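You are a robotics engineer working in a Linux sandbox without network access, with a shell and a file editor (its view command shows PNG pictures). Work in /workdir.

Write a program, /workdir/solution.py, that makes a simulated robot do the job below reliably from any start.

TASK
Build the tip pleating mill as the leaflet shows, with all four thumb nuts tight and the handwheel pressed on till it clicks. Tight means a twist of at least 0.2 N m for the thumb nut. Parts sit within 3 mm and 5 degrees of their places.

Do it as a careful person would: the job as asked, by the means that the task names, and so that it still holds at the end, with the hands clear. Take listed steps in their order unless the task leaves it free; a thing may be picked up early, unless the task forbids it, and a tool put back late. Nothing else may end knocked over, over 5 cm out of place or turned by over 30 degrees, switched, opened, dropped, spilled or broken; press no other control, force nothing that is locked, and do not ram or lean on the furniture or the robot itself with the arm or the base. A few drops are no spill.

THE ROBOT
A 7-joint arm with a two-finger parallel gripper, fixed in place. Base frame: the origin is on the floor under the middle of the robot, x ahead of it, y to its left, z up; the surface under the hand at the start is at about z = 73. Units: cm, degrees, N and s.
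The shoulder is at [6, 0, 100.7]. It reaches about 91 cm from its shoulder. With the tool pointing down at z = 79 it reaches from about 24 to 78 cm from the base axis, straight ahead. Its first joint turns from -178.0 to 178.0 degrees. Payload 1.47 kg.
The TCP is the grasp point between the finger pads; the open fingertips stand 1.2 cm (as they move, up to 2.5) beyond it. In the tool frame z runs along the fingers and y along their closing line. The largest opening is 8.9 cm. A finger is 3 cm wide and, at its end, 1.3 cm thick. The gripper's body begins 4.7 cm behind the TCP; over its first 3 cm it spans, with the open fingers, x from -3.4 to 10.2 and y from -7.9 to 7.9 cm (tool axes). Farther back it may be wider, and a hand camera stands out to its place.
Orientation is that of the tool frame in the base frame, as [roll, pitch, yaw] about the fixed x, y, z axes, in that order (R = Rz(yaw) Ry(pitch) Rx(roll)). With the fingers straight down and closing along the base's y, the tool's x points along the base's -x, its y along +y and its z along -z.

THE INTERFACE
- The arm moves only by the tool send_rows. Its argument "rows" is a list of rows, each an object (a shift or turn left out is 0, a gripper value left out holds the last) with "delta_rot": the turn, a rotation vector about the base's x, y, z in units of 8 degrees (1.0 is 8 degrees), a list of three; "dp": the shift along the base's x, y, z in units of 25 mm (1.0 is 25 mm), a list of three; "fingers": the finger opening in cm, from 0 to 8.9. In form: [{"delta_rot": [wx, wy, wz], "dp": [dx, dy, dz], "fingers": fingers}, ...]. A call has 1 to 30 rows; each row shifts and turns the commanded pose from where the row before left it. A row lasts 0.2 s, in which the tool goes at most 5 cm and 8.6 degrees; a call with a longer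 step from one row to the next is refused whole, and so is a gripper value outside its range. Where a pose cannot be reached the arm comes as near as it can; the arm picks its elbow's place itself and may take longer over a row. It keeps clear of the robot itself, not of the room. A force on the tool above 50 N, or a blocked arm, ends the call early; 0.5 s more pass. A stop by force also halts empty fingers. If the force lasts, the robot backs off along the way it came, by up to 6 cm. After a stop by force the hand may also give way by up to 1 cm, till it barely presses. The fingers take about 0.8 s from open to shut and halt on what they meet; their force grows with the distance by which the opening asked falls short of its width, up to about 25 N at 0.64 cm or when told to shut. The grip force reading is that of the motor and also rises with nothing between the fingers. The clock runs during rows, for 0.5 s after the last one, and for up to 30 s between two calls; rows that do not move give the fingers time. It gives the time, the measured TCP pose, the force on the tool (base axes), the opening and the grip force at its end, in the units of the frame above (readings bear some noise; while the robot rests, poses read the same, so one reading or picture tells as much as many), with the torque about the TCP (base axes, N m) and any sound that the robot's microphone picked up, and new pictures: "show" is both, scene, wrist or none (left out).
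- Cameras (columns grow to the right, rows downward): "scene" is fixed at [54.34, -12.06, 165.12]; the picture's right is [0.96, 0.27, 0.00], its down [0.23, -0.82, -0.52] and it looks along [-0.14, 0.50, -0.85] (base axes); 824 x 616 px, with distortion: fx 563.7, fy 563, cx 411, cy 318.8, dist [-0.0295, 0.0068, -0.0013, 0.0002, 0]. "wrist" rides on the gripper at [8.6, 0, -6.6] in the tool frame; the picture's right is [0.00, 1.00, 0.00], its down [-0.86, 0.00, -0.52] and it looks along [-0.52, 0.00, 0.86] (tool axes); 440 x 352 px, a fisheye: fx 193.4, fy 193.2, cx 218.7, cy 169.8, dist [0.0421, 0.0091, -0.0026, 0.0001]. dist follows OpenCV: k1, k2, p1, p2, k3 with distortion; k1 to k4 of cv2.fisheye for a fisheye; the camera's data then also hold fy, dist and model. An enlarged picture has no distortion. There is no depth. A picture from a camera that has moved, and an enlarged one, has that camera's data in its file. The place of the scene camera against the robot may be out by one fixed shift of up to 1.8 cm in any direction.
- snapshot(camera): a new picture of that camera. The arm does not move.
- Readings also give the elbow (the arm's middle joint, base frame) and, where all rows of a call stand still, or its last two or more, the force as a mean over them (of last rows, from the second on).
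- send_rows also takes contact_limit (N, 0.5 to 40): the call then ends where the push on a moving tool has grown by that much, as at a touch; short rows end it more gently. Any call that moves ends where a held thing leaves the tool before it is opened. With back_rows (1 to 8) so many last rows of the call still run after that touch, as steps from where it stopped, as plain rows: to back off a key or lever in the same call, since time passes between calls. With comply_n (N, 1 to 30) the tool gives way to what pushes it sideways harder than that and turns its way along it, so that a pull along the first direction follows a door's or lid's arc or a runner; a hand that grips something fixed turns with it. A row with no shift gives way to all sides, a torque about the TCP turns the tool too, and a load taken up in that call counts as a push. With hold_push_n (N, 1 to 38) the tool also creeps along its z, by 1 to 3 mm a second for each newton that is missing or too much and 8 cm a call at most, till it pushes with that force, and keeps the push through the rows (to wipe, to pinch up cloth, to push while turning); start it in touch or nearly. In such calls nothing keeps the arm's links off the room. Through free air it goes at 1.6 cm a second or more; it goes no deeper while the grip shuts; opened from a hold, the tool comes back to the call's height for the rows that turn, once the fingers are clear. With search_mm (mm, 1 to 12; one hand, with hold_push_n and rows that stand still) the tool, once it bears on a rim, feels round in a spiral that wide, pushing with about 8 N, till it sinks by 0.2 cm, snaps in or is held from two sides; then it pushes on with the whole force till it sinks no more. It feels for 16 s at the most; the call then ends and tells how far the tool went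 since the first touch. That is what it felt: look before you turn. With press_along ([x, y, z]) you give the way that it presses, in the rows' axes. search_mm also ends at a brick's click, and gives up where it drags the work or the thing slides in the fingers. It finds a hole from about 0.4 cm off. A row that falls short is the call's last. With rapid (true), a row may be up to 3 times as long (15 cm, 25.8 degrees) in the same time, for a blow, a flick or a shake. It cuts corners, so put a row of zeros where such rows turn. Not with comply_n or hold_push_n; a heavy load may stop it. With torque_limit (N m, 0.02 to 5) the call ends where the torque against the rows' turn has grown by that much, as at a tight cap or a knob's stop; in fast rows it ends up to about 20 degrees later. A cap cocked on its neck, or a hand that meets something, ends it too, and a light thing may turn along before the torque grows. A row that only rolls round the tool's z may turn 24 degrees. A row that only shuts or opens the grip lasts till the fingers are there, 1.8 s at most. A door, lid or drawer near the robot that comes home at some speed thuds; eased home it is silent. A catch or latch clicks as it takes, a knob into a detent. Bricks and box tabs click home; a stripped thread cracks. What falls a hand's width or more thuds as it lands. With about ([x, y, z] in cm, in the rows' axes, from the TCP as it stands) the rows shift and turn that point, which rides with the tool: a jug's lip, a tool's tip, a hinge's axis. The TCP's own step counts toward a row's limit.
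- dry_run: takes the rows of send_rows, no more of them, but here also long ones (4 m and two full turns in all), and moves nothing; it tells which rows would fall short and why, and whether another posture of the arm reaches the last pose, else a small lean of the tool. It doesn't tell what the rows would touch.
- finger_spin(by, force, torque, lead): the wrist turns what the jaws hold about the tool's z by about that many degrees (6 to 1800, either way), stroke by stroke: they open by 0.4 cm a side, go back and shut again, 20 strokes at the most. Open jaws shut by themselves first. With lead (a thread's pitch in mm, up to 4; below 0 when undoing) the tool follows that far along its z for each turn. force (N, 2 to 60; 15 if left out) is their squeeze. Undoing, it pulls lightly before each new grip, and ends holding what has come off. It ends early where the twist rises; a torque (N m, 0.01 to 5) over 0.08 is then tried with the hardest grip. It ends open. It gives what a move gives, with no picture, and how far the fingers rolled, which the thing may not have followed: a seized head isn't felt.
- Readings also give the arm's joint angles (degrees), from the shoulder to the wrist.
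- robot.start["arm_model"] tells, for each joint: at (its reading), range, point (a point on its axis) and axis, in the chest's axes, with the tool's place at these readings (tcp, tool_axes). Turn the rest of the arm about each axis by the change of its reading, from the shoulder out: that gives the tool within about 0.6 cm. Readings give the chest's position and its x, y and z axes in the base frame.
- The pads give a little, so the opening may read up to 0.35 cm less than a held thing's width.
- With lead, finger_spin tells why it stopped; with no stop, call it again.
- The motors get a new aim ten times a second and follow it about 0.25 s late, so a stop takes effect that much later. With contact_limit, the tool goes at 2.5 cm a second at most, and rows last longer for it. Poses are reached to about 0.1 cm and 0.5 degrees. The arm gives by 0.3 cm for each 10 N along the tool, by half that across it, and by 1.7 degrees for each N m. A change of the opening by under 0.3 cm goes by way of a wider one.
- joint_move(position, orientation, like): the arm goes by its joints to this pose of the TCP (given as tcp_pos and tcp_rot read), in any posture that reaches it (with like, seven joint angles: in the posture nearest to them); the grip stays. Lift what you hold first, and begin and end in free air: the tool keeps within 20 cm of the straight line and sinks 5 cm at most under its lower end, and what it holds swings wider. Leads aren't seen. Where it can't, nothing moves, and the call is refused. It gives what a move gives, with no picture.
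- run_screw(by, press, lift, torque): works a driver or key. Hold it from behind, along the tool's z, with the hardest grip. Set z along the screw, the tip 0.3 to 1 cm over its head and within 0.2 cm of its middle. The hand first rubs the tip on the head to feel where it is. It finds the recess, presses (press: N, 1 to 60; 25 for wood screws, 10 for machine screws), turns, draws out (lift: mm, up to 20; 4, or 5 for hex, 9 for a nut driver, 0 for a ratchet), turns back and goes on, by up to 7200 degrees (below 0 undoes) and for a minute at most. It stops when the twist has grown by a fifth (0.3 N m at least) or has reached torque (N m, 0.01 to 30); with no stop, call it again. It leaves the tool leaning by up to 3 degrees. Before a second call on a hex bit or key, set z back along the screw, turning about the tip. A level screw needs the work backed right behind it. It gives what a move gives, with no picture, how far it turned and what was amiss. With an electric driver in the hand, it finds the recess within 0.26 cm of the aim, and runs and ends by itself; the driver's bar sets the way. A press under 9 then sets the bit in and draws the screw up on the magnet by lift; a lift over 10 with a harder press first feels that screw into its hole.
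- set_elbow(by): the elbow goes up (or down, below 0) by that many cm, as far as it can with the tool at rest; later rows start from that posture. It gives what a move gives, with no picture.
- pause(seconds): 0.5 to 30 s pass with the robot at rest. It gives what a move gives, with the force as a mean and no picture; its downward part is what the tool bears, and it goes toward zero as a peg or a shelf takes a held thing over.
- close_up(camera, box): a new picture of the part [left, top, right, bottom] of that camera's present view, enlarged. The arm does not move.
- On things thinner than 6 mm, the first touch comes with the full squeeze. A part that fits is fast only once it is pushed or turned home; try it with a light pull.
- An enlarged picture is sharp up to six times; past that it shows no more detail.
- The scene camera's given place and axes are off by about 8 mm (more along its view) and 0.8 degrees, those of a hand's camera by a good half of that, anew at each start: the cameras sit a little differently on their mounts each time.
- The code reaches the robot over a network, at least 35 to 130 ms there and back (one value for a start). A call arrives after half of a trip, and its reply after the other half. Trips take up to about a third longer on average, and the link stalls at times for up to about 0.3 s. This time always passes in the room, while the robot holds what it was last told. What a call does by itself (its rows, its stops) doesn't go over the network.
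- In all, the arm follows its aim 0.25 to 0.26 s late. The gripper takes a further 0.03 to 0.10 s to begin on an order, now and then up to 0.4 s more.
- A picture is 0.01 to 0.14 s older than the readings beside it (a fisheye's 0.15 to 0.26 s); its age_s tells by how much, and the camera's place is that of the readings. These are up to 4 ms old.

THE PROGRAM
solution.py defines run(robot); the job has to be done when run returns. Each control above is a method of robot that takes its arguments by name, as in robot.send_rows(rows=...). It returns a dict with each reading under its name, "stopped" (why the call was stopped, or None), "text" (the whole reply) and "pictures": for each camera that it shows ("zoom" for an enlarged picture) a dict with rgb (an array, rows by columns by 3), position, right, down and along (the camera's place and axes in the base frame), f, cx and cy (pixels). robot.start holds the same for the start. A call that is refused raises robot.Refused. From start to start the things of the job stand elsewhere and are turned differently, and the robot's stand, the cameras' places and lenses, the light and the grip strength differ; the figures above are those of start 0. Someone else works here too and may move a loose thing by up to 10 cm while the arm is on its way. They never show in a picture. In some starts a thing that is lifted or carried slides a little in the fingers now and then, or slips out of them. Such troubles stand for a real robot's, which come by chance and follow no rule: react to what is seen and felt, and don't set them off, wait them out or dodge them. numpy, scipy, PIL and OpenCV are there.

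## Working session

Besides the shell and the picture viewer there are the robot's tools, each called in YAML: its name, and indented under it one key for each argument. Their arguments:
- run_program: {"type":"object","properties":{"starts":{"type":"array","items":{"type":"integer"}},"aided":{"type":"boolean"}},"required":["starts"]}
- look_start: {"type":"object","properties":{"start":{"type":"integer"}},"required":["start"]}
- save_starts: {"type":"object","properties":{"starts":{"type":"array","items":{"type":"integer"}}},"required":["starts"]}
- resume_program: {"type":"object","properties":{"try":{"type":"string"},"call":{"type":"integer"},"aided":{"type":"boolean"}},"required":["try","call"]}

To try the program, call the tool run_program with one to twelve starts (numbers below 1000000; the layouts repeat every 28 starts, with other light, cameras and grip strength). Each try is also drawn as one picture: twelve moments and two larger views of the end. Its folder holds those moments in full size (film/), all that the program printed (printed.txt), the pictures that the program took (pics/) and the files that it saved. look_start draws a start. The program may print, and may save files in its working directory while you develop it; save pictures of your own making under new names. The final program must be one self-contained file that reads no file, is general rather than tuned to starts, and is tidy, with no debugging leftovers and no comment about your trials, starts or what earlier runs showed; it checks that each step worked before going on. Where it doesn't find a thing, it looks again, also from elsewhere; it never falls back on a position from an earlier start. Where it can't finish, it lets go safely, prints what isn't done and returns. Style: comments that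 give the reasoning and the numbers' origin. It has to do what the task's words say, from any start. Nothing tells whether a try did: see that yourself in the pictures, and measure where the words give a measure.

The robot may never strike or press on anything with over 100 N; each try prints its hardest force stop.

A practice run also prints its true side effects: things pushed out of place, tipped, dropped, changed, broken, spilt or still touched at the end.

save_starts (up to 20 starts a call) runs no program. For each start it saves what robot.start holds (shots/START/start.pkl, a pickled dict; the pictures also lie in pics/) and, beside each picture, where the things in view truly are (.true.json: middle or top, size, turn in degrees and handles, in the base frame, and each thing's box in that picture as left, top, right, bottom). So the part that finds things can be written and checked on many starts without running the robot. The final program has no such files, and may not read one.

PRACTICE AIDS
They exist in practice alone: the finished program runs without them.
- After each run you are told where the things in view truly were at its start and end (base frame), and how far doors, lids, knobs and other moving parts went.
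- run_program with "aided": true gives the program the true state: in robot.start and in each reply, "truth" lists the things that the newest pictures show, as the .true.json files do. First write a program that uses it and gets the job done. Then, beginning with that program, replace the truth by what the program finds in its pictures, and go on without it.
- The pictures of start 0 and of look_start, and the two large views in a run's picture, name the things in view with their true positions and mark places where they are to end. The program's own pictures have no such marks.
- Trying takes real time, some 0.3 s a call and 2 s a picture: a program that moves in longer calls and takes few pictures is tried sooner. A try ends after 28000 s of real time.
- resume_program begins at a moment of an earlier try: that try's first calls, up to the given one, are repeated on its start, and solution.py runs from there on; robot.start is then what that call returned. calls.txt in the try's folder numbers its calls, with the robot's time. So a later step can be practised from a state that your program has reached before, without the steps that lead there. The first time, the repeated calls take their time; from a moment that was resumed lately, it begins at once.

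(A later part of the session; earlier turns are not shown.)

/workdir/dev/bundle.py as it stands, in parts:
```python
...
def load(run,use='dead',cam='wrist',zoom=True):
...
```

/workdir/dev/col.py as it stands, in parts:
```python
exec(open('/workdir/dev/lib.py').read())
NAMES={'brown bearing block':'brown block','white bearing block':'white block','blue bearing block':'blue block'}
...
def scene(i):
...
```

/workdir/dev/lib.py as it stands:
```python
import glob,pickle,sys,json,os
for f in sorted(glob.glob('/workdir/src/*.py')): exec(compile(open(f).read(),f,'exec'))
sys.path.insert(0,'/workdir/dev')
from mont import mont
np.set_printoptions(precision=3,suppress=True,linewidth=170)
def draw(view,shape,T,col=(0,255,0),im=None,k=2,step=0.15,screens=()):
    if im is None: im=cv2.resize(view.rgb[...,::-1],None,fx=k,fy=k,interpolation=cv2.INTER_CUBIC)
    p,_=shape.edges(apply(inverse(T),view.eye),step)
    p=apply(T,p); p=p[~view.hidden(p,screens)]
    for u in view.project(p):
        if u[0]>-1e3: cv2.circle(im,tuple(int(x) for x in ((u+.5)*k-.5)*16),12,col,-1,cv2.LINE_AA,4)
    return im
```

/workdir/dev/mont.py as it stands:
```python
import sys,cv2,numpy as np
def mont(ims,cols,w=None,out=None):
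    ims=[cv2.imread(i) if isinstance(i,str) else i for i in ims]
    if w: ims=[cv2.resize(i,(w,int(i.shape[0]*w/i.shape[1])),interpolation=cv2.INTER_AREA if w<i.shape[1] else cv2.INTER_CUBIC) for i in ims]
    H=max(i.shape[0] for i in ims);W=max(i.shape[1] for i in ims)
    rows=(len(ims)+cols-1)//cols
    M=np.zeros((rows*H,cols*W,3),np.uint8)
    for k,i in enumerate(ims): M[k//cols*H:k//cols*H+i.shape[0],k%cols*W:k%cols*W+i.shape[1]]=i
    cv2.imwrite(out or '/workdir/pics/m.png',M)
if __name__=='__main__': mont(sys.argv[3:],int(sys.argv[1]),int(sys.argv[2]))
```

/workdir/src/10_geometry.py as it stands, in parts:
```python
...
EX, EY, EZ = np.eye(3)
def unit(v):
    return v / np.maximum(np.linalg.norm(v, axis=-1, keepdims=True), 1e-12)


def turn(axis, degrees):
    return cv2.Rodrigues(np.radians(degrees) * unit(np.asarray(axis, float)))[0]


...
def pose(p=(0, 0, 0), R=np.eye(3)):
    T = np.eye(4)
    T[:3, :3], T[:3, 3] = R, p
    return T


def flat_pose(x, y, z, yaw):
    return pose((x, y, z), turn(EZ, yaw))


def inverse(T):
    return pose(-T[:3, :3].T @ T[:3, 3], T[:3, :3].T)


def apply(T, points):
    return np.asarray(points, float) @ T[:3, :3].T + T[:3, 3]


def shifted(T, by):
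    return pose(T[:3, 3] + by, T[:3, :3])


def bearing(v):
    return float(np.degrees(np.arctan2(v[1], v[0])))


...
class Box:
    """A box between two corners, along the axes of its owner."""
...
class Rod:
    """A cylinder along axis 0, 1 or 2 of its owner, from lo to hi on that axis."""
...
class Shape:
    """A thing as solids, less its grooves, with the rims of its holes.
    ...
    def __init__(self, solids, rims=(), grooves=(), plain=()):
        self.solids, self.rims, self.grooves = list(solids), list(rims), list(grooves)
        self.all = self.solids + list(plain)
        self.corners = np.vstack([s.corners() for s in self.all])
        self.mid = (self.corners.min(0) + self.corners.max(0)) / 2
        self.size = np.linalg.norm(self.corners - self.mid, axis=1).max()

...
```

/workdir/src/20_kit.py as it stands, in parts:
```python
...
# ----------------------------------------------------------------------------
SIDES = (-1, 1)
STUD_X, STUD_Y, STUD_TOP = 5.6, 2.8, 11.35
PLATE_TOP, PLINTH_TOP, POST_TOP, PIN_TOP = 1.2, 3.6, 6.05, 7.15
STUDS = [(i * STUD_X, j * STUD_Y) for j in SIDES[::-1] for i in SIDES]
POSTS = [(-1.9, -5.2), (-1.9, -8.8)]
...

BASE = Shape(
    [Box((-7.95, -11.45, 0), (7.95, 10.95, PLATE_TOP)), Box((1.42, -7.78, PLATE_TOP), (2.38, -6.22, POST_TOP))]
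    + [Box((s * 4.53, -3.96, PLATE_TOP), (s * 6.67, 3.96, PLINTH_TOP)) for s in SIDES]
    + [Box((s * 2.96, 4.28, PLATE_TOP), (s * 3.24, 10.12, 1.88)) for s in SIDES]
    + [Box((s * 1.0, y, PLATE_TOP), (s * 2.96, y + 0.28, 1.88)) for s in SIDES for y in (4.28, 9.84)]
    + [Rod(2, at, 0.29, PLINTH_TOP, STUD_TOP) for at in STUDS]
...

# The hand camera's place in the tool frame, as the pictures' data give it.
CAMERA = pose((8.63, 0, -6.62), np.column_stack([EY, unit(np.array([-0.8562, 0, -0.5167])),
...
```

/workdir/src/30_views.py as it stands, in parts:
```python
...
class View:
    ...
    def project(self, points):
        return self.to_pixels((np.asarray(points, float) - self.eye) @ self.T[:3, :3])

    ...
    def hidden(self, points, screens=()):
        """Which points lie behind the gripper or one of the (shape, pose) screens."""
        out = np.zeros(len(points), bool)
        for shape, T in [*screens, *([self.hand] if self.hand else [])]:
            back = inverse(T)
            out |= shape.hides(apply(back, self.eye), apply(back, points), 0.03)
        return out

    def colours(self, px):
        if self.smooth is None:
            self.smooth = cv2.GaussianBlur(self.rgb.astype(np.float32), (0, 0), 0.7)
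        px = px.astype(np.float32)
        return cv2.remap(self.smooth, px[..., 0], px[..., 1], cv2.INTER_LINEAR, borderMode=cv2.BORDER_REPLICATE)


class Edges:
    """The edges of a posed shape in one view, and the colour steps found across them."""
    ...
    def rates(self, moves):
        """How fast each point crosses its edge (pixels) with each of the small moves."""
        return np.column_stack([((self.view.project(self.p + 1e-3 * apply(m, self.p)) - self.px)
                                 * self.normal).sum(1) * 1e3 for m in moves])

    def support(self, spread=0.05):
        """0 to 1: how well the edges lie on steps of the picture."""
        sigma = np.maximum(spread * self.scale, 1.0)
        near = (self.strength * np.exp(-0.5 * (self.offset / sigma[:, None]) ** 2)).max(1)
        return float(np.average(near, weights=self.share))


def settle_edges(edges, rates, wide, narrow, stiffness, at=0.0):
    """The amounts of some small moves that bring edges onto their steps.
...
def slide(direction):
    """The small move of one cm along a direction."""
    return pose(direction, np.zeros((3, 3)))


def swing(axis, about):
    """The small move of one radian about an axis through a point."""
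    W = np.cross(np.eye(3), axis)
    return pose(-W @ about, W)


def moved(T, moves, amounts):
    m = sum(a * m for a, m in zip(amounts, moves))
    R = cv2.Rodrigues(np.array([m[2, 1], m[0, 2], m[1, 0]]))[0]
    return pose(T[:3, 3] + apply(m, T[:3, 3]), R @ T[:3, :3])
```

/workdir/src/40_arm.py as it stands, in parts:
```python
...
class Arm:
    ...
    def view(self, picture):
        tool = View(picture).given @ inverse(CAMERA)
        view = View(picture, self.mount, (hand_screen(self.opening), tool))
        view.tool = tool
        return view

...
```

View /workdir/pics/m.png

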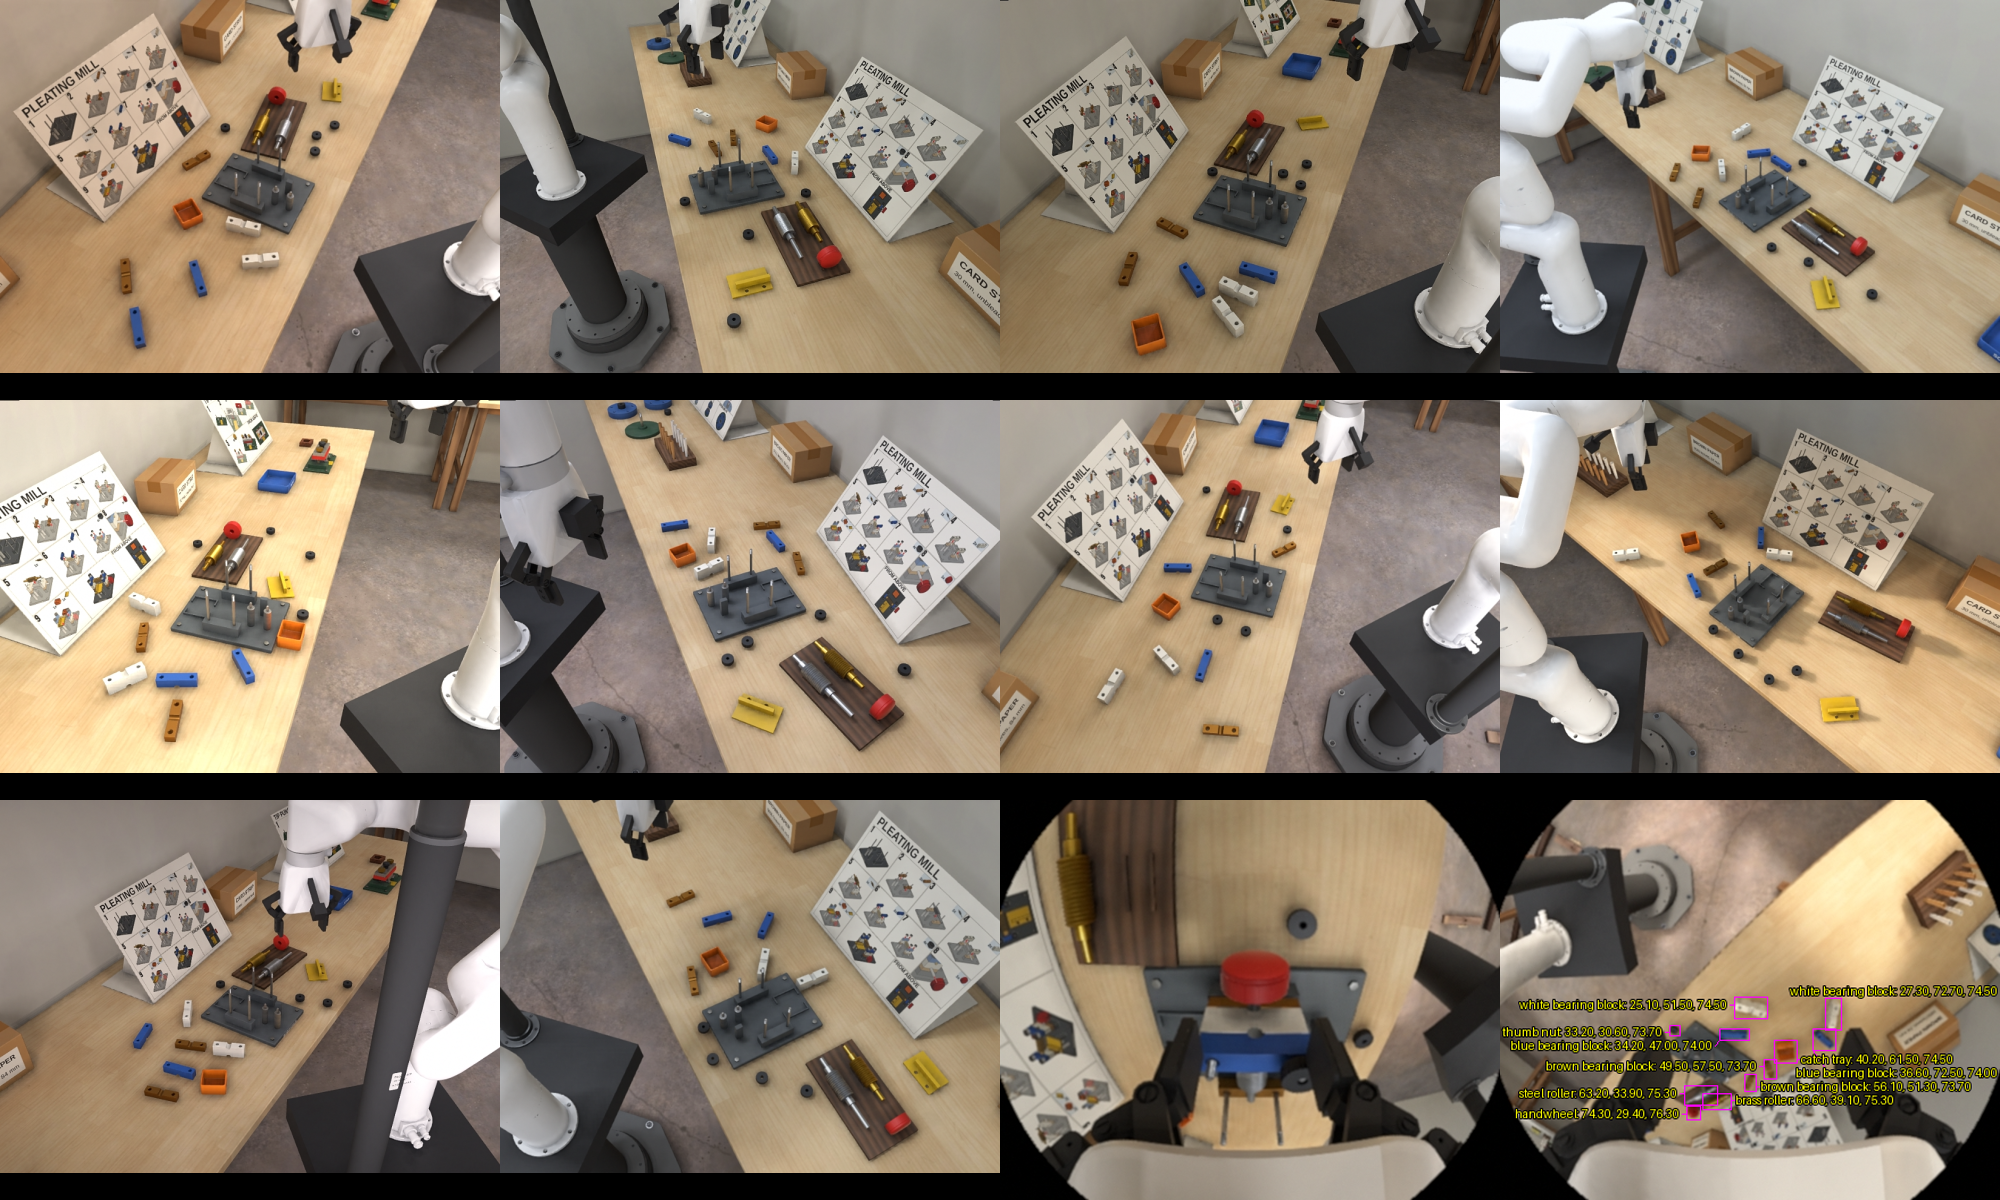

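```bash
cd /workdir; cat runs/010_start0/printed.txt | head -3; cat > src/50_finding.py <<'E'


# ----------------------------------------------------------------------------
# Finding things by colour and outline
# ----------------------------------------------------------------------------
class Chart:
    """A square grid on the bench."""

    def __init__(self, centre, half, cell):
        self.cell, self.n = cell, int(2 * half / cell)
        self.corner = np.array(centre, float) - [half, half, 0]
        self.points = self.point(np.dstack(np.meshgrid(np.arange(self.n), np.arange(self.n))))

    def point(self, index):
        index = np.asarray(index, float)
        return self.corner + self.cell * np.concatenate([index, np.zeros_like(index[..., :1])], -1)

    def index(self, points):
        return (points[..., :2] - self.corner[:2]) / self.cell

    def read(self, layer, points):
        i = np.clip(np.rint(self.index(points)).astype(int), 0, self.n - 1)
        return layer[i[..., 1], i[..., 0]]

    def disc(self, radius):
        return cv2.getStructuringElement(cv2.MORPH_ELLIPSE, (2 * int(round(radius / self.cell)) + 1,) * 2)


def blurred(layer, sigma):
    """A wide Gaussian blur, done at a coarser scale for speed."""
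    k = max(1, int(sigma / 3))
    small = cv2.resize(layer.astype(np.float32), None, fx=1 / k, fy=1 / k, interpolation=cv2.INTER_AREA)
    return cv2.resize(cv2.GaussianBlur(small, (0, 0), sigma / k), layer.shape[1::-1])


class TopView:
    """A picture laid flat on the chart, its colours taken against those of the bench's wood.

    A tint is (log R/G, log G/B, log G).  Less the wood's tint nearby, it hardly
    changes with the light or the camera's colour cast.
    """

    def __init__(self, view, chart):
        self.view, self.chart = view, chart
        px, sight = view.project(chart.points), view.eye - chart.points
        behind_hand = view.hidden(chart.points[::4, ::4].reshape(-1, 3)).reshape(px[::4, ::4].shape[:2])
        behind_hand = cv2.resize(cv2.dilate(behind_hand.astype(np.uint8), np.ones((3, 3))), px.shape[1::-1])
        self.seen = view.inside(px, 2) & (behind_hand == 0) & (unit(sight)[..., 2] > 0.3)
        log = np.log(view.colours(px) + 6)
        tint = np.dstack([log[..., 0] - log[..., 1], log[..., 1] - log[..., 2], log[..., 1]])
        self.tint = tint - self.wood_tint(tint)
        self.wood = self.like(WOOD_TINT)

    def wood_tint(self, tint):
        """The wood is the commonest bright warm tint; it is then followed across light and shade."""
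        warm = self.seen & (tint[..., 0] > -0.02) & (tint[..., 1] > 0.12) & (tint[..., 2] > 4.4)
        if not warm.any():
            return np.array([0.17, 0.27, 5.1])
        counts, a, b = np.histogram2d(*tint[warm][:, :2].T, bins=40, range=[(-0.1, 0.5), (0.1, 0.7)])
        i, j = np.unravel_index(cv2.GaussianBlur(counts, (0, 0), 1.5).argmax(), counts.shape)
        wood = warm & (np.abs(tint[..., :2] - [a[i], b[j]]).max(-1) < 0.05)
        usual = np.median(tint[wood if wood.any() else warm], axis=0).astype(np.float32)
        local = usual
        for sigma in (10, 5):
            wood = self.seen & (np.abs(tint - local) < [0.06, 0.07, 0.4]).all(-1)
            total = blurred(tint * wood[..., None], sigma / self.chart.cell) + 0.02 * local
            local = total / (blurred(wood, sigma / self.chart.cell)[..., None] + 0.02)
        return local

    def like(self, ranges):
        """0 to 1: how well each cell's tint lies in the ranges."""
        lo, hi = np.array(ranges, np.float32).T
        inside = np.minimum(self.tint - lo, hi - self.tint) / np.float32([0.06, 0.08, 0.25])
        return np.clip(inside.min(-1) + 0.5, 0, 1) * self.seen

    def outline(self, shape, T, first=(0, 0), size=None):
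        """The cells that a posed shape covers in this view."""
        mask, eye = np.zeros((size or self.chart.n,) * 2, np.uint8), self.view.eye
        for corners in shape.hulls:
            d = apply(T, corners) - eye
            far = (eye[2] - self.chart.corner[2]) / np.maximum(-d[:, 2:], 1.0)
            cells = self.chart.index(eye + d * far) - first
            cv2.fillConvexPoly(mask, cv2.convexHull(np.rint(cells * 16).astype(np.int32)), 1, shift=4)
        return mask

    def cover(self, things):
        mask = np.zeros_like(self.seen)
        for shape, T in things:
            mask |= self.outline(shape, T) > 0
        return mask


class Search:
    """Looks for one kind of thing in a top view, leaving out the cells that known things cover."""

    def __init__(self, top, kind, covered=False, ground=False):
        self.top, self.kind, self.chart = top, kind, top.chart
        self.open = (top.seen & ~np.asarray(covered)).astype(np.float32)
        self.like = top.like(kind.tint) * self.open
        self.ground = np.maximum(top.wood, ground) * self.open
        self.rim = self.chart.disc(0.5 + 0.1 * kind.shape.size)

    def spots(self, where, most):
        """Places in `where` (a mask) that are rich in the thing's colour and poor in it further out."""
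        sigma = 0.4 * self.kind.shape.size / self.chart.cell
        rich = (blurred(self.like, sigma) - blurred(self.like, 2 * sigma)) * where
        rich *= np.minimum(3 * blurred(self.ground, 2 * sigma) / (blurred(self.open, 2 * sigma) + 0.01), 1)
        out = []
        while len(out) < most and rich.max() > 0.03:
            i, j = np.unravel_index(rich.argmax(), rich.shape)
            out.append(self.chart.point((j, i)))
            cv2.circle(rich, (int(j), int(i)), int(2 * sigma), 0, -1)
        return out

    def match(self, poses, reach):
        """The best of the poses, each shifted by up to `reach`: (score, share in view, pose).

        The score is 1 where the outline is filled with the thing's colour and has bare ground round it.
        """
        shape, chart, eye = self.kind.shape, self.chart, self.top.view.eye
        sight = apply(poses[0], shape.mid) - eye
        middle = chart.index(eye + sight * (chart.corner[2] - eye[2]) / sight[2])
        half = int((shape.size * min(np.linalg.norm(sight) / -sight[2], 1.6) * 1.15 + 1.2) / chart.cell)
        play, first = int(np.ceil(reach / chart.cell)), np.rint(middle).astype(int) - half
        cut = np.float32([[1, 0, play - first[0]], [0, 1, play - first[1]]])
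        like, opened, ground = (cv2.warpAffine(m, cut, (2 * (half + play) + 1,) * 2, flags=cv2.INTER_NEAREST)
                                for m in (self.like, self.open, self.ground))
        best = (0.0, 0.0, poses[0])
        for T in poses:
            body = self.top.outline(shape, T, first, 2 * half + 1)
            rim = (cv2.dilate(body, self.rim) - body).astype(np.float32)
            body = body.astype(np.float32)
            filled, in_view, spilt, rim_in_view, bare = (
                cv2.matchTemplate(layer, mask, cv2.TM_CCORR) / (mask.sum() + 1)
                for layer, mask in ((like, body), (opened, body), (like, rim), (opened, rim), (ground, rim)))
            score = filled / np.maximum(in_view, 0.5) - spilt / np.maximum(rim_in_view, 0.3)
            score *= np.minimum((bare + 0.03) / (0.4 * rim_in_view + 0.03), 1) * (0.8 + 0.2 * in_view)
            i, j = np.unravel_index(score.argmax(), score.shape)
            if score[i, j] > best[0]:
                nearer = sight[2] / (chart.corner[2] - eye[2])      # a raised thing shifts less than its image
                best = (float(score[i, j]), float(in_view[i, j]),
                        shifted(T, np.array([j - play, i - play, 0]) * chart.cell * nearer))
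        return best

    def match_at(self, spot, rest, level):
        """The best match near a spot, in a resting posture on a surface at that level, at any yaw."""
        shape, eye = self.kind.shape, self.top.view.eye
        height = level + apply(rest, shape.mid)[2]
        middle = eye + (spot - eye) * (height - eye[2]) / (spot[2] - eye[2])
        poses = [pose(middle, turn(EZ, yaw) @ rest[:3, :3]) @ pose(-shape.mid) for yaw in range(0, 360, 10)]
        return self.match(poses, 0.6 * shape.size)


def flat_moves(T):
    return [slide(EX), slide(EY), swing(EZ, T[:3, 3])]


def fit(views, shape, T, wide, moves=flat_moves, stiffness=1.0, screens=()):
    """Fit a shape to the edges in some views, from up to `wide` cm off.  Returns its pose and support."""
    at = 0.0
    for spread in (wide, wide / 3, 0.04):
        edges = [Edges(v, shape, T, 3 * spread, screens, max(0.15, shape.size / 40)) for v in views if v]
        edges = [e for e in edges if e.count >= 8]
        if not edges:
            return T, 0.0
        ways = moves(T)
        x = settle_edges(edges, [e.rates(ways) for e in edges], spread, spread / 2, np.ones(len(ways)) * stiffness, at)
        T, at = moved(T, ways, x), at + x
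    return T, float(np.average([e.support() for e in edges], weights=[e.count for e in edges]))
E
python - <<'E'
import re
s=open('/workdir/src/10_geometry.py').read()
s=s.replace("""        self.corners = np.vstack([s.corners() for s in self.all])
""","""        self.hulls = [s.corners() for s in self.all]
        self.corners = np.vstack(self.hulls)
""")
open('/workdir/src/10_geometry.py','w').write(s)
E
cat > dev/f1.py <<'E'
exec(open('/workdir/dev/col.py').read().split("if __name__")[0])
import time
WOOD_TINT=((-.07,.07),(-.09,.09),(-.8,.5))
class K:
    def __init__(s,shape,tint): s.shape,s.tint=shape,tint
KB=K(BASE,((-.4,-.08),(-.55,-.15),(-1.8,-.35)))
ims=[];out={}
for i in range(20):
    v,th,s=scene(i); t=time.time()
    ch=Chart((6,0,73),100,.5); top=TopView(v,ch); S=Search(top,KB)
    r=np.linalg.norm(ch.points[...,:2]-[6,0],axis=-1)
    res=[]
    for sp in S.spots((r>30)&(r<85),4):
        sc,_,T=S.match_at(sp,np.eye(4),73)
        f=[fit([v],BASE,T@flat_pose(0,0,0,y),1.0) for y in (0,180)]
        res.append((round(sc,2),[round(x[1],2) for x in f],max(f,key=lambda x:x[1])[0]))
    res.sort(key=lambda x:-x[0]); T=res[0][2]; out[i]=T
    P=np.array([apply(inverse(T),t[1][:3,3]) for t in th])
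    print(i,[x[:2] for x in res[:2]],T[:2,3],round(bearing(T[:,0])),'r %.0f'%np.hypot(T[0,3]-6,T[1,3]),P.min(0)[:2].round(),P.max(0)[:2].round(),'%.1fs'%(time.time()-t))
    ch=Chart(T[:3,3],60,.25); top=TopView(v,ch)
    im=v.colours(v.project(ch.points))[...,::-1].copy(); im[top.wood>.5]*=[.6,1,.6]; ims.append(im.astype('u1')[::-1].copy())
pickle.dump(out,open('/workdir/dev/bases.pkl','wb'))
mont(ims,5,380)
E
python dev/f1.py
```

```text
64.8888532774805 24.681159000000005 7.604338763826146
slack 0.7294921667131575
at brown block [ 0.34 16.89  3.21] [-0.  -0.1 -0.1] time: 12.6;contact_force: [0.5, -0.2, -0.8];ft_torque: [0.03, 0.03, 0.04];opening: 3.39;finger_force: 0.0 | None
0 [(0.8, [0.32, 0.55]), (0.8, [0.33, 0.55])] [43.843 39.479] -45 r 55 [-35. -14.] [38. 18.] 5.5s
1 [(0.82, [0.55, 0.39]), (0.73, [0.55, 0.39])] [43.951  6.841] -90 r 39 [-41. -14.] [36. 26.] 5.9s
2 [(0.82, [0.49, 0.33]), (0.82, [0.49, 0.34])] [53.957 -3.183] -90 r 48 [-44. -13.] [44. 28.] 5.2s
3 [(0.79, [0.51, 0.31]), (0.79, [0.51, 0.32])] [36.764 39.519] -45 r 50 [-39. -14.] [41. 26.] 4.8s
4 [(0.79, [0.58, 0.4]), (0.58, [0.24, 0.21])] [43.932 39.359] -45 r 55 [-33. -14.] [45. 21.] 5.5s
5 [(0.84, [0.57, 0.36]), (0.8, [0.36, 0.57])] [47.382 21.831] -45 r 47 [-35. -14.] [37. 25.] 5.1s
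6 [(0.8, [0.51, 0.33]), (0.79, [0.51, 0.33])] [43.813 32.441] -45 r 50 [-35. -14.] [34. 19.] 5.1s
7 [(0.81, [0.4, 0.59]), (0.75, [0.4, 0.59])] [40.399 28.937] -45 r 45 [-41. -15.] [39. 21.] 5.3s
8 [(0.82, [0.55, 0.35]), (0.52, [0.23, 0.2])] [43.712 39.617] -45 r 55 [-41. -15.] [37. 16.] 5.9s
9 [(0.77, [0.54, 0.35]), (0.74, [0.54, 0.35])] [43.873 32.374] -45 r 50 [-37. -14.] [37. 23.] 6.9s
10 [(0.84, [0.58, 0.32]), (0.59, [0.2, 0.19])] [40.157 36.068] -45 r 50 [-41.  -9.] [43. 18.] 5.1s
11 [(0.8, [0.55, 0.37]), (0.58, [0.25, 0.23])] [47.468 21.741] -45 r 47 [-39. -14.] [39. 19.] 5.3s
12 [(0.8, [0.56, 0.38]), (0.78, [0.56, 0.38])] [47.227 21.969] -45 r 47 [-37.  -9.] [41. 17.] 4.9s
13 [(0.79, [0.54, 0.36]), (0.77, [0.55, 0.36])] [47.39 43.04] -45 r 60 [-30. -15.] [43. 20.] 5.2s
14 [(0.76, [0.6, 0.42]), (0.75, [0.6, 0.42])] [47.204 29.079] -45 r 50 [-29. -15.] [39. 20.] 5.3s
15 [(0.82, [0.34, 0.58]), (0.8, [0.58, 0.35])] [50.951 32.428] -45 r 55 [-35. -11.] [36. 22.] 5.1s
16 [(0.83, [0.38, 0.62]), (0.82, [0.62, 0.4])] [43.719 39.614] -45 r 55 [-39.  -9.] [35. 22.] 5.1s
17 [(0.85, [0.53, 0.35]), (0.59, [0.23, 0.26])] [47.348 28.899] -45 r 50 [-41. -16.] [34. 19.] 5.1s
18 [(0.79, [0.51, 0.37]), (0.26, [0.13, 0.1])] [47.203 21.974] -45 r 47 [-34. -17.] [32. 19.] 5.4s
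19 [(0.82, [0.54, 0.31]), (0.81, [0.54, 0.3])] [40.332 36.009] -45 r 50 [-42. -14.] [33. 24.] 5.0s
```

View /workdir/pics/m.png

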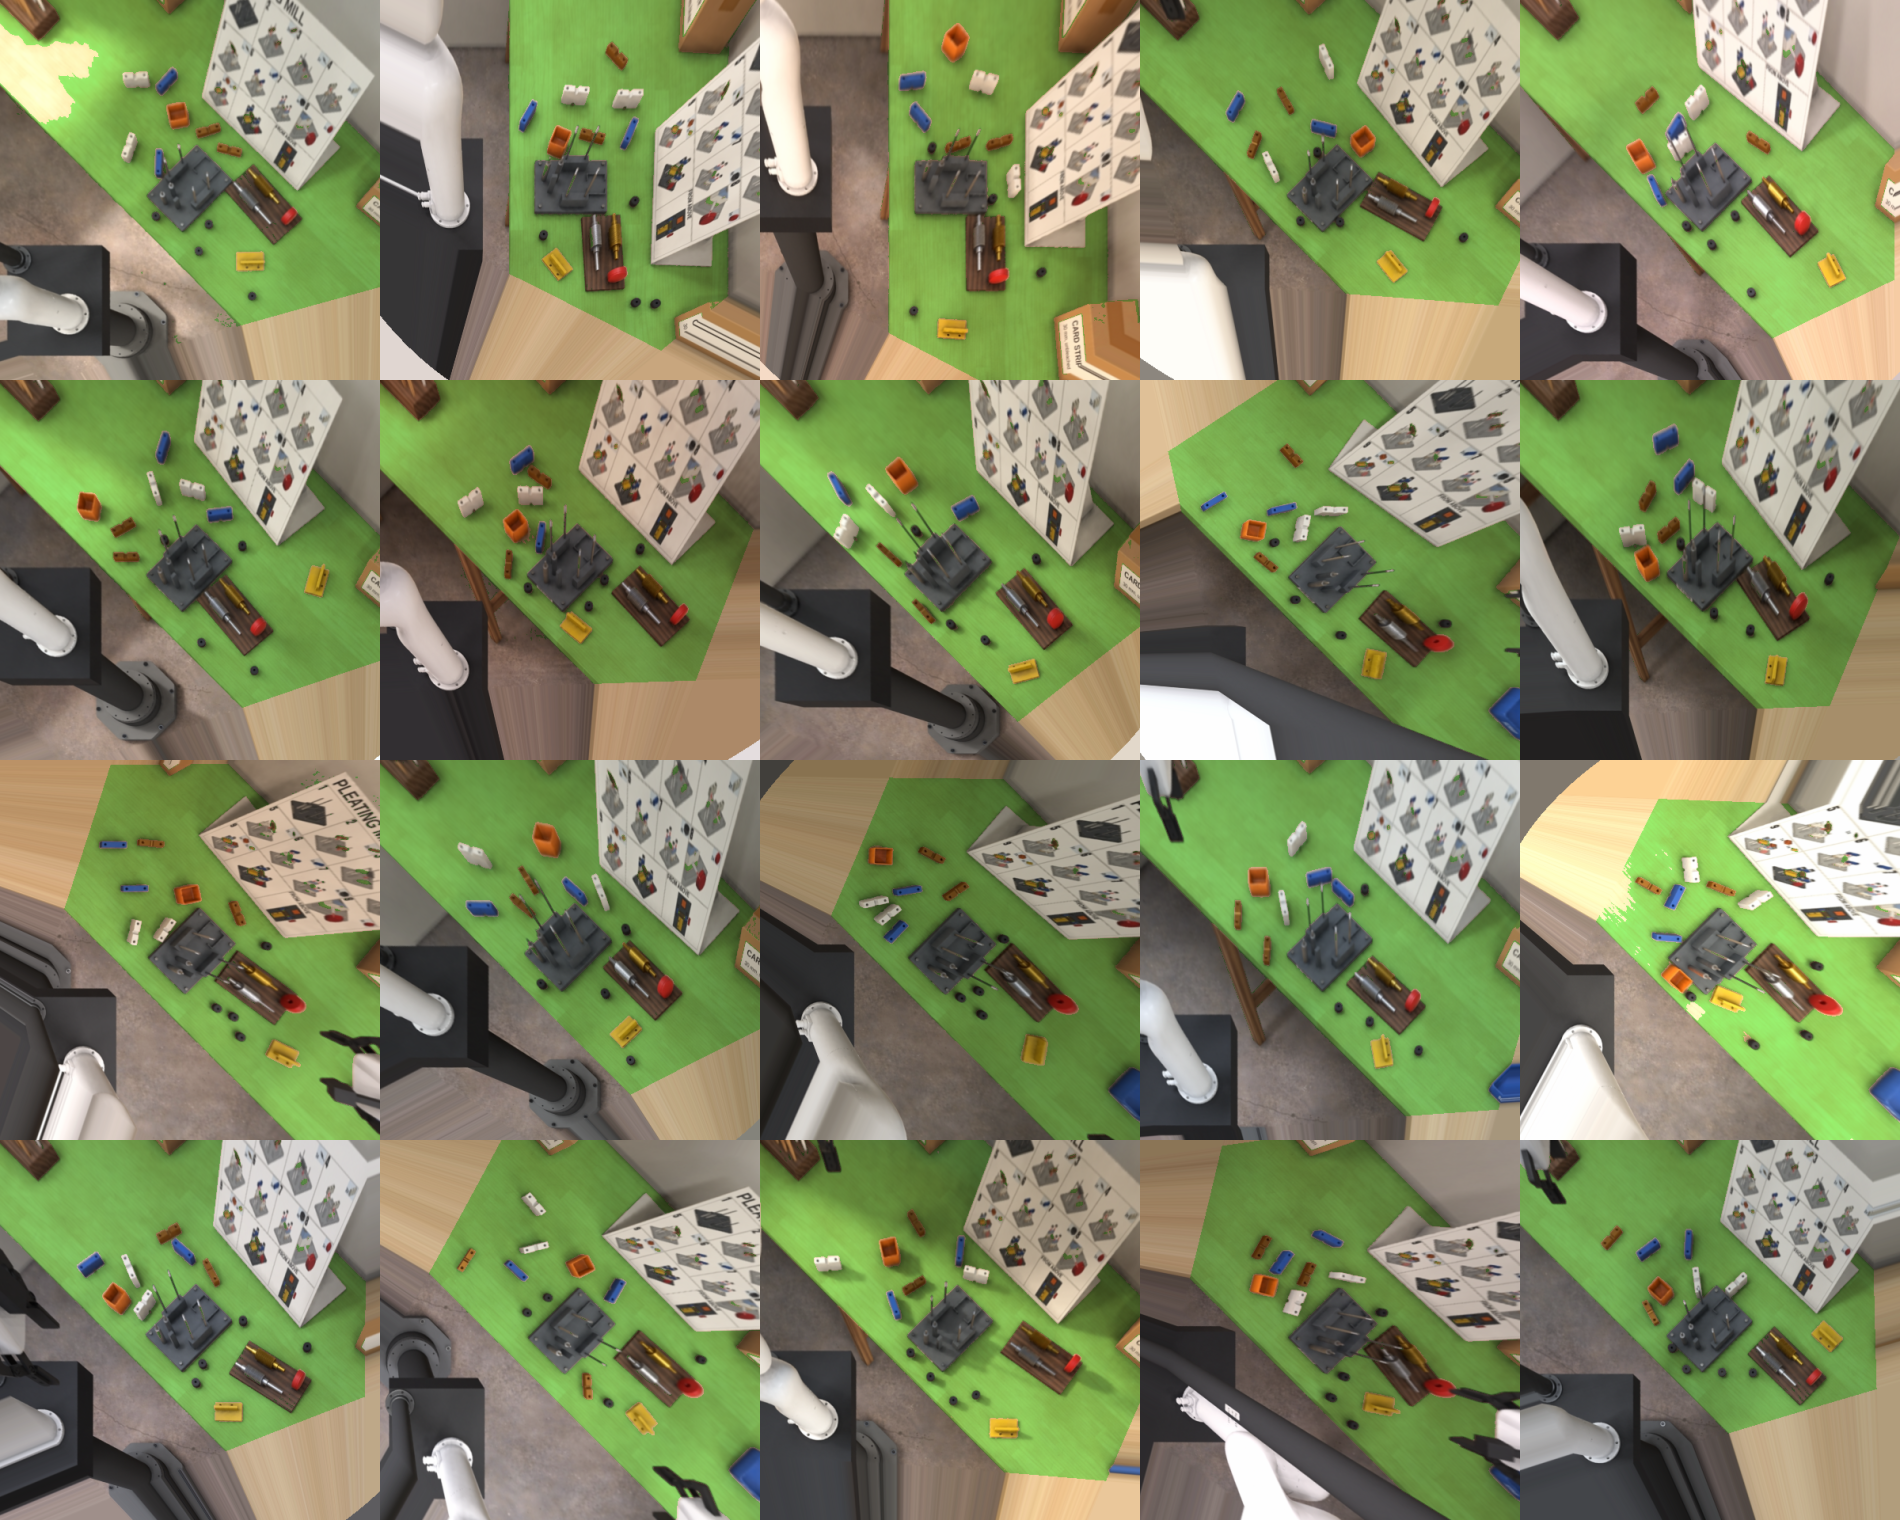

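```bash
cd /workdir; python - <<'E'
s=open('/workdir/src/20_kit.py').read()
a=s.index('BASE = Shape('); b=s.index("# The hand camera's place")
new='''WOOD_TINT = ((-0.07, 0.07), (-0.09, 0.09), (-0.8, 0.5))      # see TopView for what a tint is
UPRIGHT = np.eye(3)


class Pinch:
    """Two faces to grip by: their middle, the closing axis, their distance, how far the
    fingertips may go past the middle, and how much less this hold is liked than the best."""

    def __init__(self, middle, axis, width, depths=(1.0, 0.6, 0.3, 0.0), cost=0.0):
        self.middle, self.axis, self.width, self.depths, self.cost = np.array(middle, float), axis, width, depths, cost


class Kind:
    """A kind of thing.

    alike: the turns (about `pivot`) that leave it as it was.  rests: the ways that it can lie,
    first the one it has in the mill.
    """

    def __init__(self, name, shape, tint, pinches=(), alike=(UPRIGHT,), pivot=(0, 0, 0), rests=(UPRIGHT,)):
        self.name, self.shape, self.tint, self.pinches = name, shape, tint, pinches
        self.alike = np.array([pose(pivot, R) @ inverse(pose(pivot)) for R in alike])
        self.rests = [pose((0, 0, -(shape.corners @ R[2]).min()), R) for R in rests]


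def round_about(axis):
    return [turn(axis, a) for a in range(0, 360, 15)]


def block_kind(name, height, grooves, tint):
    """A bearing block along y, standing on z = 0, with its two holes and its half bearings."""
    shape = Shape([Box((-0.89, -3.79, 0), (0.89, 3.79, height))],
                  rims=[((0, s * STUD_Y, z), 2, side, 0.34) for s in SIDES for z, side in ((0.1, -1), (height - 0.1, 1))],
                  grooves=[Rod(0, (0, z), 0.53, -1, 1) for z in grooves])
    middle, alike, rests = (0, 0, height / 2), [UPRIGHT, turn(EZ, 180)], [UPRIGHT, turn(EY, 90)]
    if len(grooves) == 2:
        alike += [turn(EX, 180), turn(EY, 180)]
    else:
        rests += [turn(EY, 180)]
    pinches = [Pinch(middle, 0, 1.8), Pinch(middle, 1, 7.6, cost=1.5), Pinch(middle, 2, height, cost=1.0)]
    return Kind(name, shape, tint, pinches, alike, middle, rests)


def roller_kind(name, right_end, tint):
    shape = Shape([Rod(0, (0, 0), 1.5, -3, 3), Rod(0, (0, 0), 0.8, -4.5, 4.5), Rod(0, (0, 0), 0.49, -6.83, right_end)])
    return Kind(name, shape, tint, [Pinch((0, 0, 0), 1, 2.95, (1.0, 0.7))], round_about(EX))


BASE = Kind("base", Shape(
    [Box((-7.95, -11.45, 0), (7.95, 10.95, PLATE_TOP)), Box((1.42, -7.78, PLATE_TOP), (2.38, -6.22, POST_TOP))]
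    + [Box((s * 4.53, -3.96, PLATE_TOP), (s * 6.67, 3.96, PLINTH_TOP)) for s in SIDES]
    + [Box((s * 2.96, 4.28, PLATE_TOP), (s * 3.24, 10.12, 1.88)) for s in SIDES]
    + [Box((s * 1.0, y, PLATE_TOP), (s * 2.96, y + 0.28, 1.88)) for s in SIDES for y in (4.28, 9.84)]
    + [Rod(2, at, 0.29, PLINTH_TOP, STUD_TOP) for at in STUDS]
    + [Rod(2, at, 0.79, PLATE_TOP, POST_TOP) for at in POSTS]
    + [Rod(2, at, 0.29, POST_TOP, PIN_TOP) for at in POSTS]), ((-0.4, -0.08), (-0.55, -0.15), (-1.8, -0.35)))
BOARD = Kind("board", Shape([Box((-11.5, -6, 0), (11.5, 6, 0.75))]), ((0.0, 0.22), (-0.22, 0.08), (-1.6, -0.4)))

BROWN = block_kind("brown block", 1.5, [1.5], ((0.1, 0.45), (0.2, 1.1), (-1.5, -0.2)))
WHITE = block_kind("white block", 3.0, [0, 3.0], ((-0.25, -0.03), (-0.35, -0.09), (-0.6, 0.7)))
BLUE = block_kind("blue block", 2.0, [0], ((-1.3, -0.27), (-1.4, -0.48), (-1.8, 0.2)))
STEEL = roller_kind("steel roller", 9.94, ((-0.3, -0.03), (-0.42, -0.13), (-1.5, 0.7)))
BRASS = roller_kind("brass roller", 6.83, ((-0.07, 0.36), (0.25, 1.7), (-1.8, 0.5)))
NUT = Kind("thumb nut",
           Shape([Rod(2, (0, 0), 1.27, 0.38, 1.5)], rims=[((0, 0, 1.5), 2, 1, 0.33), ((0, 0, 0), 2, -1, 0.7)],
                 plain=[Rod(2, (0, 0), 0.7, 0, 0.38)]),
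           ((-0.33, 0.02), (-0.5, -0.06), (-2.6, -0.6)),
           [Pinch((0, 0, 0.94), 0, 2.58, (0.6, 0.3)), Pinch((0, 0, 0.75), 2, 1.5, (1.0, 0.6), cost=1.0)],
           round_about(EZ), rests=[UPRIGHT, turn(EX, 90), turn(EX, 180)])
WHEEL = Kind("handwheel",
             Shape([Rod(0, (0, 0), 2.49, 0, 1.38), Rod(0, (0, 0), 2.41, 1.38, 1.78)],
                   rims=[((0, 0, 0), 0, -1, 0.67)], plain=[Rod(0, (0, 0), 1.7, 1.78, 2.08)]),
             ((0.62, 2.5), (-0.5, 0.22), (-2.6, -0.1)), [Pinch((0.7, 0, 0), 1, 5.0, (1.0, 0.7))],
             round_about(EX), rests=[UPRIGHT, turn(EY, -90), turn(EY, 90)])
TRAY = Kind("catch tray",
            Shape([Box((s * 2.77, -2.2, 0), (s * 2.51, 2.2, 3)) for s in SIDES]
                  + [Box((-2.5, s * 2.47, 0), (2.5, s * 2.21, 3)) for s in SIDES],
                  plain=[Box((-2.6, -2.3, 0), (2.6, 2.3, 0.25))]),
            ((0.27, 1.0), (0.25, 1.9), (-1.8, 0.1)), [Pinch((0, 0, 1.8), 0, 5.55), Pinch((0, 0, 1.8), 1, 4.95)],
            [UPRIGHT, turn(EZ, 180)], rests=[UPRIGHT, turn(EX, 90), turn(EY, 90), turn(EX, 180)])
GUIDE = Kind("feed guide",
             Shape([Box((-2.8, -4.2, 0), (2.8, 4.2, 0.48)), Box((-1.09, -4.2, 0.48), (-0.31, 2.96, 2.07))],
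                   rims=[((-1.92, y, z), 2, side, 0.4) for y in (1.0, -2.6) for z, side in ((0, -1), (0.48, 1))]),
             ((-0.08, 0.18), (0.35, 2.2), (-0.7, 0.5)),
             [Pinch((-0.7, -0.6, 1.65), 0, 0.8), Pinch((-0.7, -0.62, 1.5), 1, 7.16, cost=1.5),
              Pinch((0, 0, 0.5), 1, 8.4, cost=4.0)],
             # Upside down it lies on its rib and on one of its long edges.
             rests=[UPRIGHT, turn(EY, 180 - 27), turn(EY, 180 + 43)])

# The leaflet's steps in their order: what goes where in the mill's axes.
SHAFT_HEIGHT = 5.1
STEPS = ([(BROWN, (s * STUD_X, 0, PLINTH_TOP)) for s in SIDES] + [(STEEL, (0, 0, SHAFT_HEIGHT))]
         + [(WHITE, (s * STUD_X, 0, SHAFT_HEIGHT)) for s in SIDES] + [(BRASS, (0, 0, 8.1))]
         + [(BLUE, (s * STUD_X, 0, 8.1)) for s in SIDES] + [(NUT, (*at, 10.1)) for at in STUDS]
         + [(WHEEL, (8.6, 0, SHAFT_HEIGHT)), (TRAY, (0, 7.2, PLATE_TOP)), (GUIDE, (0, -6.2, POST_TOP))])

'''
open('/workdir/src/20_kit.py','w').write(s[:a]+new+s[b:])
s=open('/workdir/src/50_finding.py').read()
s=s.replace("""        log = np.log(view.colours(px) + 6)
""","""        rgb = view.colours(px)
        log = np.log(rgb + 6)
""").replace("""        self.wood = self.like(WOOD_TINT)
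""","""        sunlit = self.seen & (rgb[..., 0] > 245) & (rgb[..., 1] > 215) & (np.abs(tint[..., 1] - 0.25) < 0.14)
        self.wood = np.maximum(self.like(WOOD_TINT), sunlit)
""").replace("""        self.like = top.like(kind.tint) * self.open
""","""        self.like = top.like(kind.tint) * self.open * (1 - top.wood)
""")
open('/workdir/src/50_finding.py','w').write(s)
s=open('/workdir/dev/lib.py').read()
s+="SHAPES={k.name:k.shape for k,_ in STEPS}; KINDS={k.name:k for k,_ in STEPS}\n"
open('/workdir/dev/lib.py','w').write(s)
E
cat > src/55_bench.py <<'E'


# ----------------------------------------------------------------------------
# What is known of the bench
# ----------------------------------------------------------------------------
def find_base(view, shoulder):
    """The base's pose in one picture, or None."""
    chart = Chart((*shoulder[:2], BENCH_HEIGHT), 100, 0.5)
    search = Search(TopView(view, chart), BASE)
    radius = np.linalg.norm((chart.points - shoulder)[..., :2], axis=-1)
    matches = [search.match_at(spot, BASE.rests[0], BENCH_HEIGHT) for spot in search.spots((radius > 28) & (radius < 85), 4)]
    for score, _, T in sorted(matches, key=lambda m: -m[0]):
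        if score > 0.5:
            # The outline is nearly the same both ways round; the edges of posts and fence are not.
            T, support = max((fit([view], BASE.shape, T @ flat_pose(0, 0, 0, yaw), 1.0) for yaw in (0, 180)),
                             key=lambda f: f[1])
            if support > 0.38:
                return T
    return None


class Part:
    """One part.  T is its pose (None while it isn't known), good to `doubt` cm."""

    def __init__(self, kind):
        self.kind, self.shape = kind, kind.shape
        self.T, self.doubt = None, np.inf
        self.last_seen = None       # where to look first
        self.fell = False           # it may then lie any way up
        self.held = self.placed = False

    @property
    def loose(self):
        return self.T is not None and not self.held and not self.placed

    @property
    def middle(self):
        return apply(self.T, self.shape.mid)

    def lose(self):
        if self.T is not None:
            self.last_seen = self.middle
        self.T, self.doubt, self.held, self.placed = None, np.inf, False, False


class Bench:
    def __init__(self, base, shoulder):
        self.base, self.board, self.board_doubt = base, None, np.inf
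        self.height = base[2, 3]
        self.parts = [Part(kind) for kind, _ in STEPS]
        self.chart = Chart(base[:3, 3], 64, 0.25)
        self.radius = np.linalg.norm((self.chart.points - shoulder)[..., :2], axis=-1)
        x, y, _ = np.moveaxis(apply(inverse(base), self.chart.points), -1, 0)
        # The kit's stretch of the bench; other kits with like parts lie 65 cm and more to either side.
        self.zone = (np.abs(x) < 57) & (y > -25) & (self.radius < 92)
        self.behind = y > 0
        self.wood = np.zeros_like(self.zone)            # cells that were seen bare
        self.hidden = np.zeros_like(self.zone)          # cells that were seen covered by a known thing
        self.room_behind = self.room_on_wood = None

    def things(self, but=None):
        """(shape, pose) of all known things that stand on the bench or the base."""
        fixed = [(BASE.shape, self.base)] + ([] if self.board is None else [(BOARD.shape, self.board)])
        return fixed + [(p.shape, p.T) for p in self.parts if p.T is not None and not p.held and p is not but]

    def level(self, point):
        """The height of the surface at a point: the base's plate, the board or the bench."""
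        for plate, T in ((BASE.shape.solids[0], self.base), (BOARD.shape.solids[0], self.board)):
            if T is not None and (np.abs(apply(inverse(T), point) - plate.mid) < plate.half)[:2].all():
                return self.height + 2 * plate.half[2]
        return self.height

    def survey(self, view, fixed_camera=False):
        """Take in a wide picture: check the known parts, look for the missing ones, note bare bench.

        The fixed camera's place is less sure and the arm may stand in its view, so it only adds.
        """
        top = TopView(view, self.chart)

        def doubt(point):
            return 1.0 if fixed_camera else 0.05 + (np.linalg.norm(point - view.eye) / 70) ** 2

        self.find_board(top, doubt)
        covers = {p: top.outline(p.shape, p.T) > 0 for p in self.parts if p.T is not None and not p.held}
        base = top.outline(BASE.shape, self.base) > 0
        board = np.zeros_like(base) if self.board is None else top.outline(BOARD.shape, self.board) > 0
        uprights = top.cover([(UPRIGHTS, self.base)])

        def search_for(part):
            # A part on the base's plate shows against it, unless it has the plate's own grey.
            on_plate = part.fell and part.kind not in (NUT, STEEL)
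            covered = np.any([uprights if on_plate else base] + [c for p, c in covers.items() if p is not part], axis=0)
            return Search(top, part.kind, covered, board | base)

        for part in self.parts:
            if part.loose and not fixed_camera and doubt(part.middle) < 0.5:
                self.check(part, search_for(part), covers.pop(part), doubt(part.middle))
                if part.T is not None:
                    covers[part] = top.outline(part.shape, part.T) > 0
        # Parts of a telling colour go first, so that they can't be taken for others.
        for kind in (WHEEL, GUIDE, TRAY, BLUE, STEEL, BRASS, WHITE, BROWN, NUT):
            for part in self.parts:
                if part.kind is kind and part.T is None:
                    part.T = self.find(part, search_for(part))
                    if part.T is None:
                        break
                    part.doubt = doubt(part.middle)
                    covers[part] = top.outline(part.shape, part.T) > 0
        self.note_room(top, np.any([base, board, *covers.values()], axis=0), fixed_camera)

    def find_board(self, top, doubt):
        if self.board is None:
            search = Search(top, BOARD, top.outline(BASE.shape, self.base) > 0)
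            search.like = np.max([search.like] + [top.like(k.tint) * search.open for k in (STEEL, BRASS, WHEEL)], axis=0)
            matches = [search.match_at(spot, BOARD.rests[0], self.height) for spot in search.spots(self.zone, 4)]
            starts = [T for score, _, T in sorted(matches, key=lambda m: -m[0]) if score > 0.6]
        else:
            starts = [self.board] if doubt(self.board[:3, 3]) < self.board_doubt else []
        for T in starts:
            if top.view.inside(top.view.project(apply(T, BOARD.shape.corners))).mean() > 0.7:
                T, support = fit([top.view], BOARD.shape, T, 0.7, screens=[(BASE.shape, self.base)])
                if support > 0.35:
                    self.board, self.board_doubt = T, doubt(T[:3, 3])
                    return

    def check(self, part, search, cover, doubt):
        """Is the part still where it was?  Sharpen its pose if this picture tells more."""
        if not cover.any() or search.open[cover].mean() < 0.7:
            return
        play = min(part.doubt, 1.0)
        poses = [moved(part.T, [swing(EZ, part.middle)], [np.radians(a * play)]) for a in (0, -8, 8)]
        score, _, T = search.match(poses, 0.3 + 1.5 * play + doubt)
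        if score < 0.25:
            part.lose()
            return
        shifted_by = np.linalg.norm(T[:3, 3] - part.T[:3, 3])
        if doubt < part.doubt or shifted_by > 0.3 + doubt:
            T, support = fit([search.top.view], part.shape, T, 0.4, screens=self.things(part))
            if support > 0.25:
                part.T, part.doubt = T, doubt

    def find(self, part, search):
        """The pose of the best sighting of a missing part, or None."""
        view, sightings = search.top.view, []
        for spot in search.spots(self.zone, 6):
            for rest in part.kind.rests[:None if part.fell else 1]:
                score, _, T = search.match_at(spot, rest, self.height)
                level = self.level(apply(T, part.shape.mid))
                if score > 0.3 and level > self.height:
                    score, _, T = search.match_at(spot, rest, level)
                if score > 0.4:
                    T, support = fit([view], part.shape, T, 0.4, screens=self.things())
                    if support > 0.25:
                        sightings.append((score + support, T))
        return max(sightings, key=lambda s: s[0])[1] if sightings else None

    def note_room(self, top, known, fixed_camera):
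        """Whatever behind the base was never seen bare may be the leaflet or a carton: the hand keeps off it."""
        near = fixed_camera | (np.linalg.norm(self.chart.points - top.view.eye, axis=-1) < 65)
        self.wood |= cv2.erode(((top.wood > 0.5) & near).astype(np.uint8), self.chart.disc(0.5)) > 0
        self.hidden |= known & top.seen
        unknown = cv2.morphologyEx((~self.wood & ~self.hidden).astype(np.uint8), cv2.MORPH_OPEN, self.chart.disc(2.5))
        self.room_on_wood = self.signed_distance(unknown > 0)
        self.room_behind = self.signed_distance((unknown > 0) & self.behind)

    def signed_distance(self, mask):
        out, inside = (cv2.distanceTransform(m.astype(np.uint8), cv2.DIST_L2, 3) for m in (~mask, mask))
        return (out - inside) * self.chart.cell
E
python - <<'E'
s=open('/workdir/src/20_kit.py').read()
s=s.replace('''BOARD = Kind(''','''UPRIGHTS = Shape(BASE.shape.solids[1:])
BOARD = Kind(''').replace("SIDES = (-1, 1)\n","BENCH_HEIGHT = 73.0         # as the task gives it; measured again with the hand camera\nSIDES = (-1, 1)\n")
open('/workdir/src/20_kit.py','w').write(s)
E
cat > dev/f2.py <<'E'
exec(open('/workdir/dev/col.py').read().split("if __name__")[0])
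import time
cv2.setNumThreads(1)
bases=pickle.load(open('/workdir/dev/bases.pkl','rb')); ims=[]
def perr(k,T,U):
    return min((np.linalg.norm(apply(T@s,k.shape.corners)-apply(U,k.shape.corners),axis=1).max()) for s in k.alike)
for i in map(int,sys.argv[1:]):
    v,th,s=scene(i); t=time.time()
    b=Bench(bases[i],np.array([6,0,100.7])); b.survey(v,True)
    e=[]
    for p in b.parts:
        e.append(-1 if p.T is None else min([perr(p.kind,p.T,U) for n,U,_ in th if n==p.kind.name] or [99]))
    print(i,b.board is not None,len(th),np.round(e,1),'%.1fs'%(time.time()-t))
    pickle.dump(b,open(f'/tmp/bench{i}.pkl','wb'))
E
python dev/f2.py 0 1 2 3 4 5 6 7 8 9 & python dev/f2.py 10 11 12 13 14 15 16 17 18 19; wait
```

```text
Still running in the background as job /tmp/bash_jobs.1000/0882d51da8ac (pid 1977).
```

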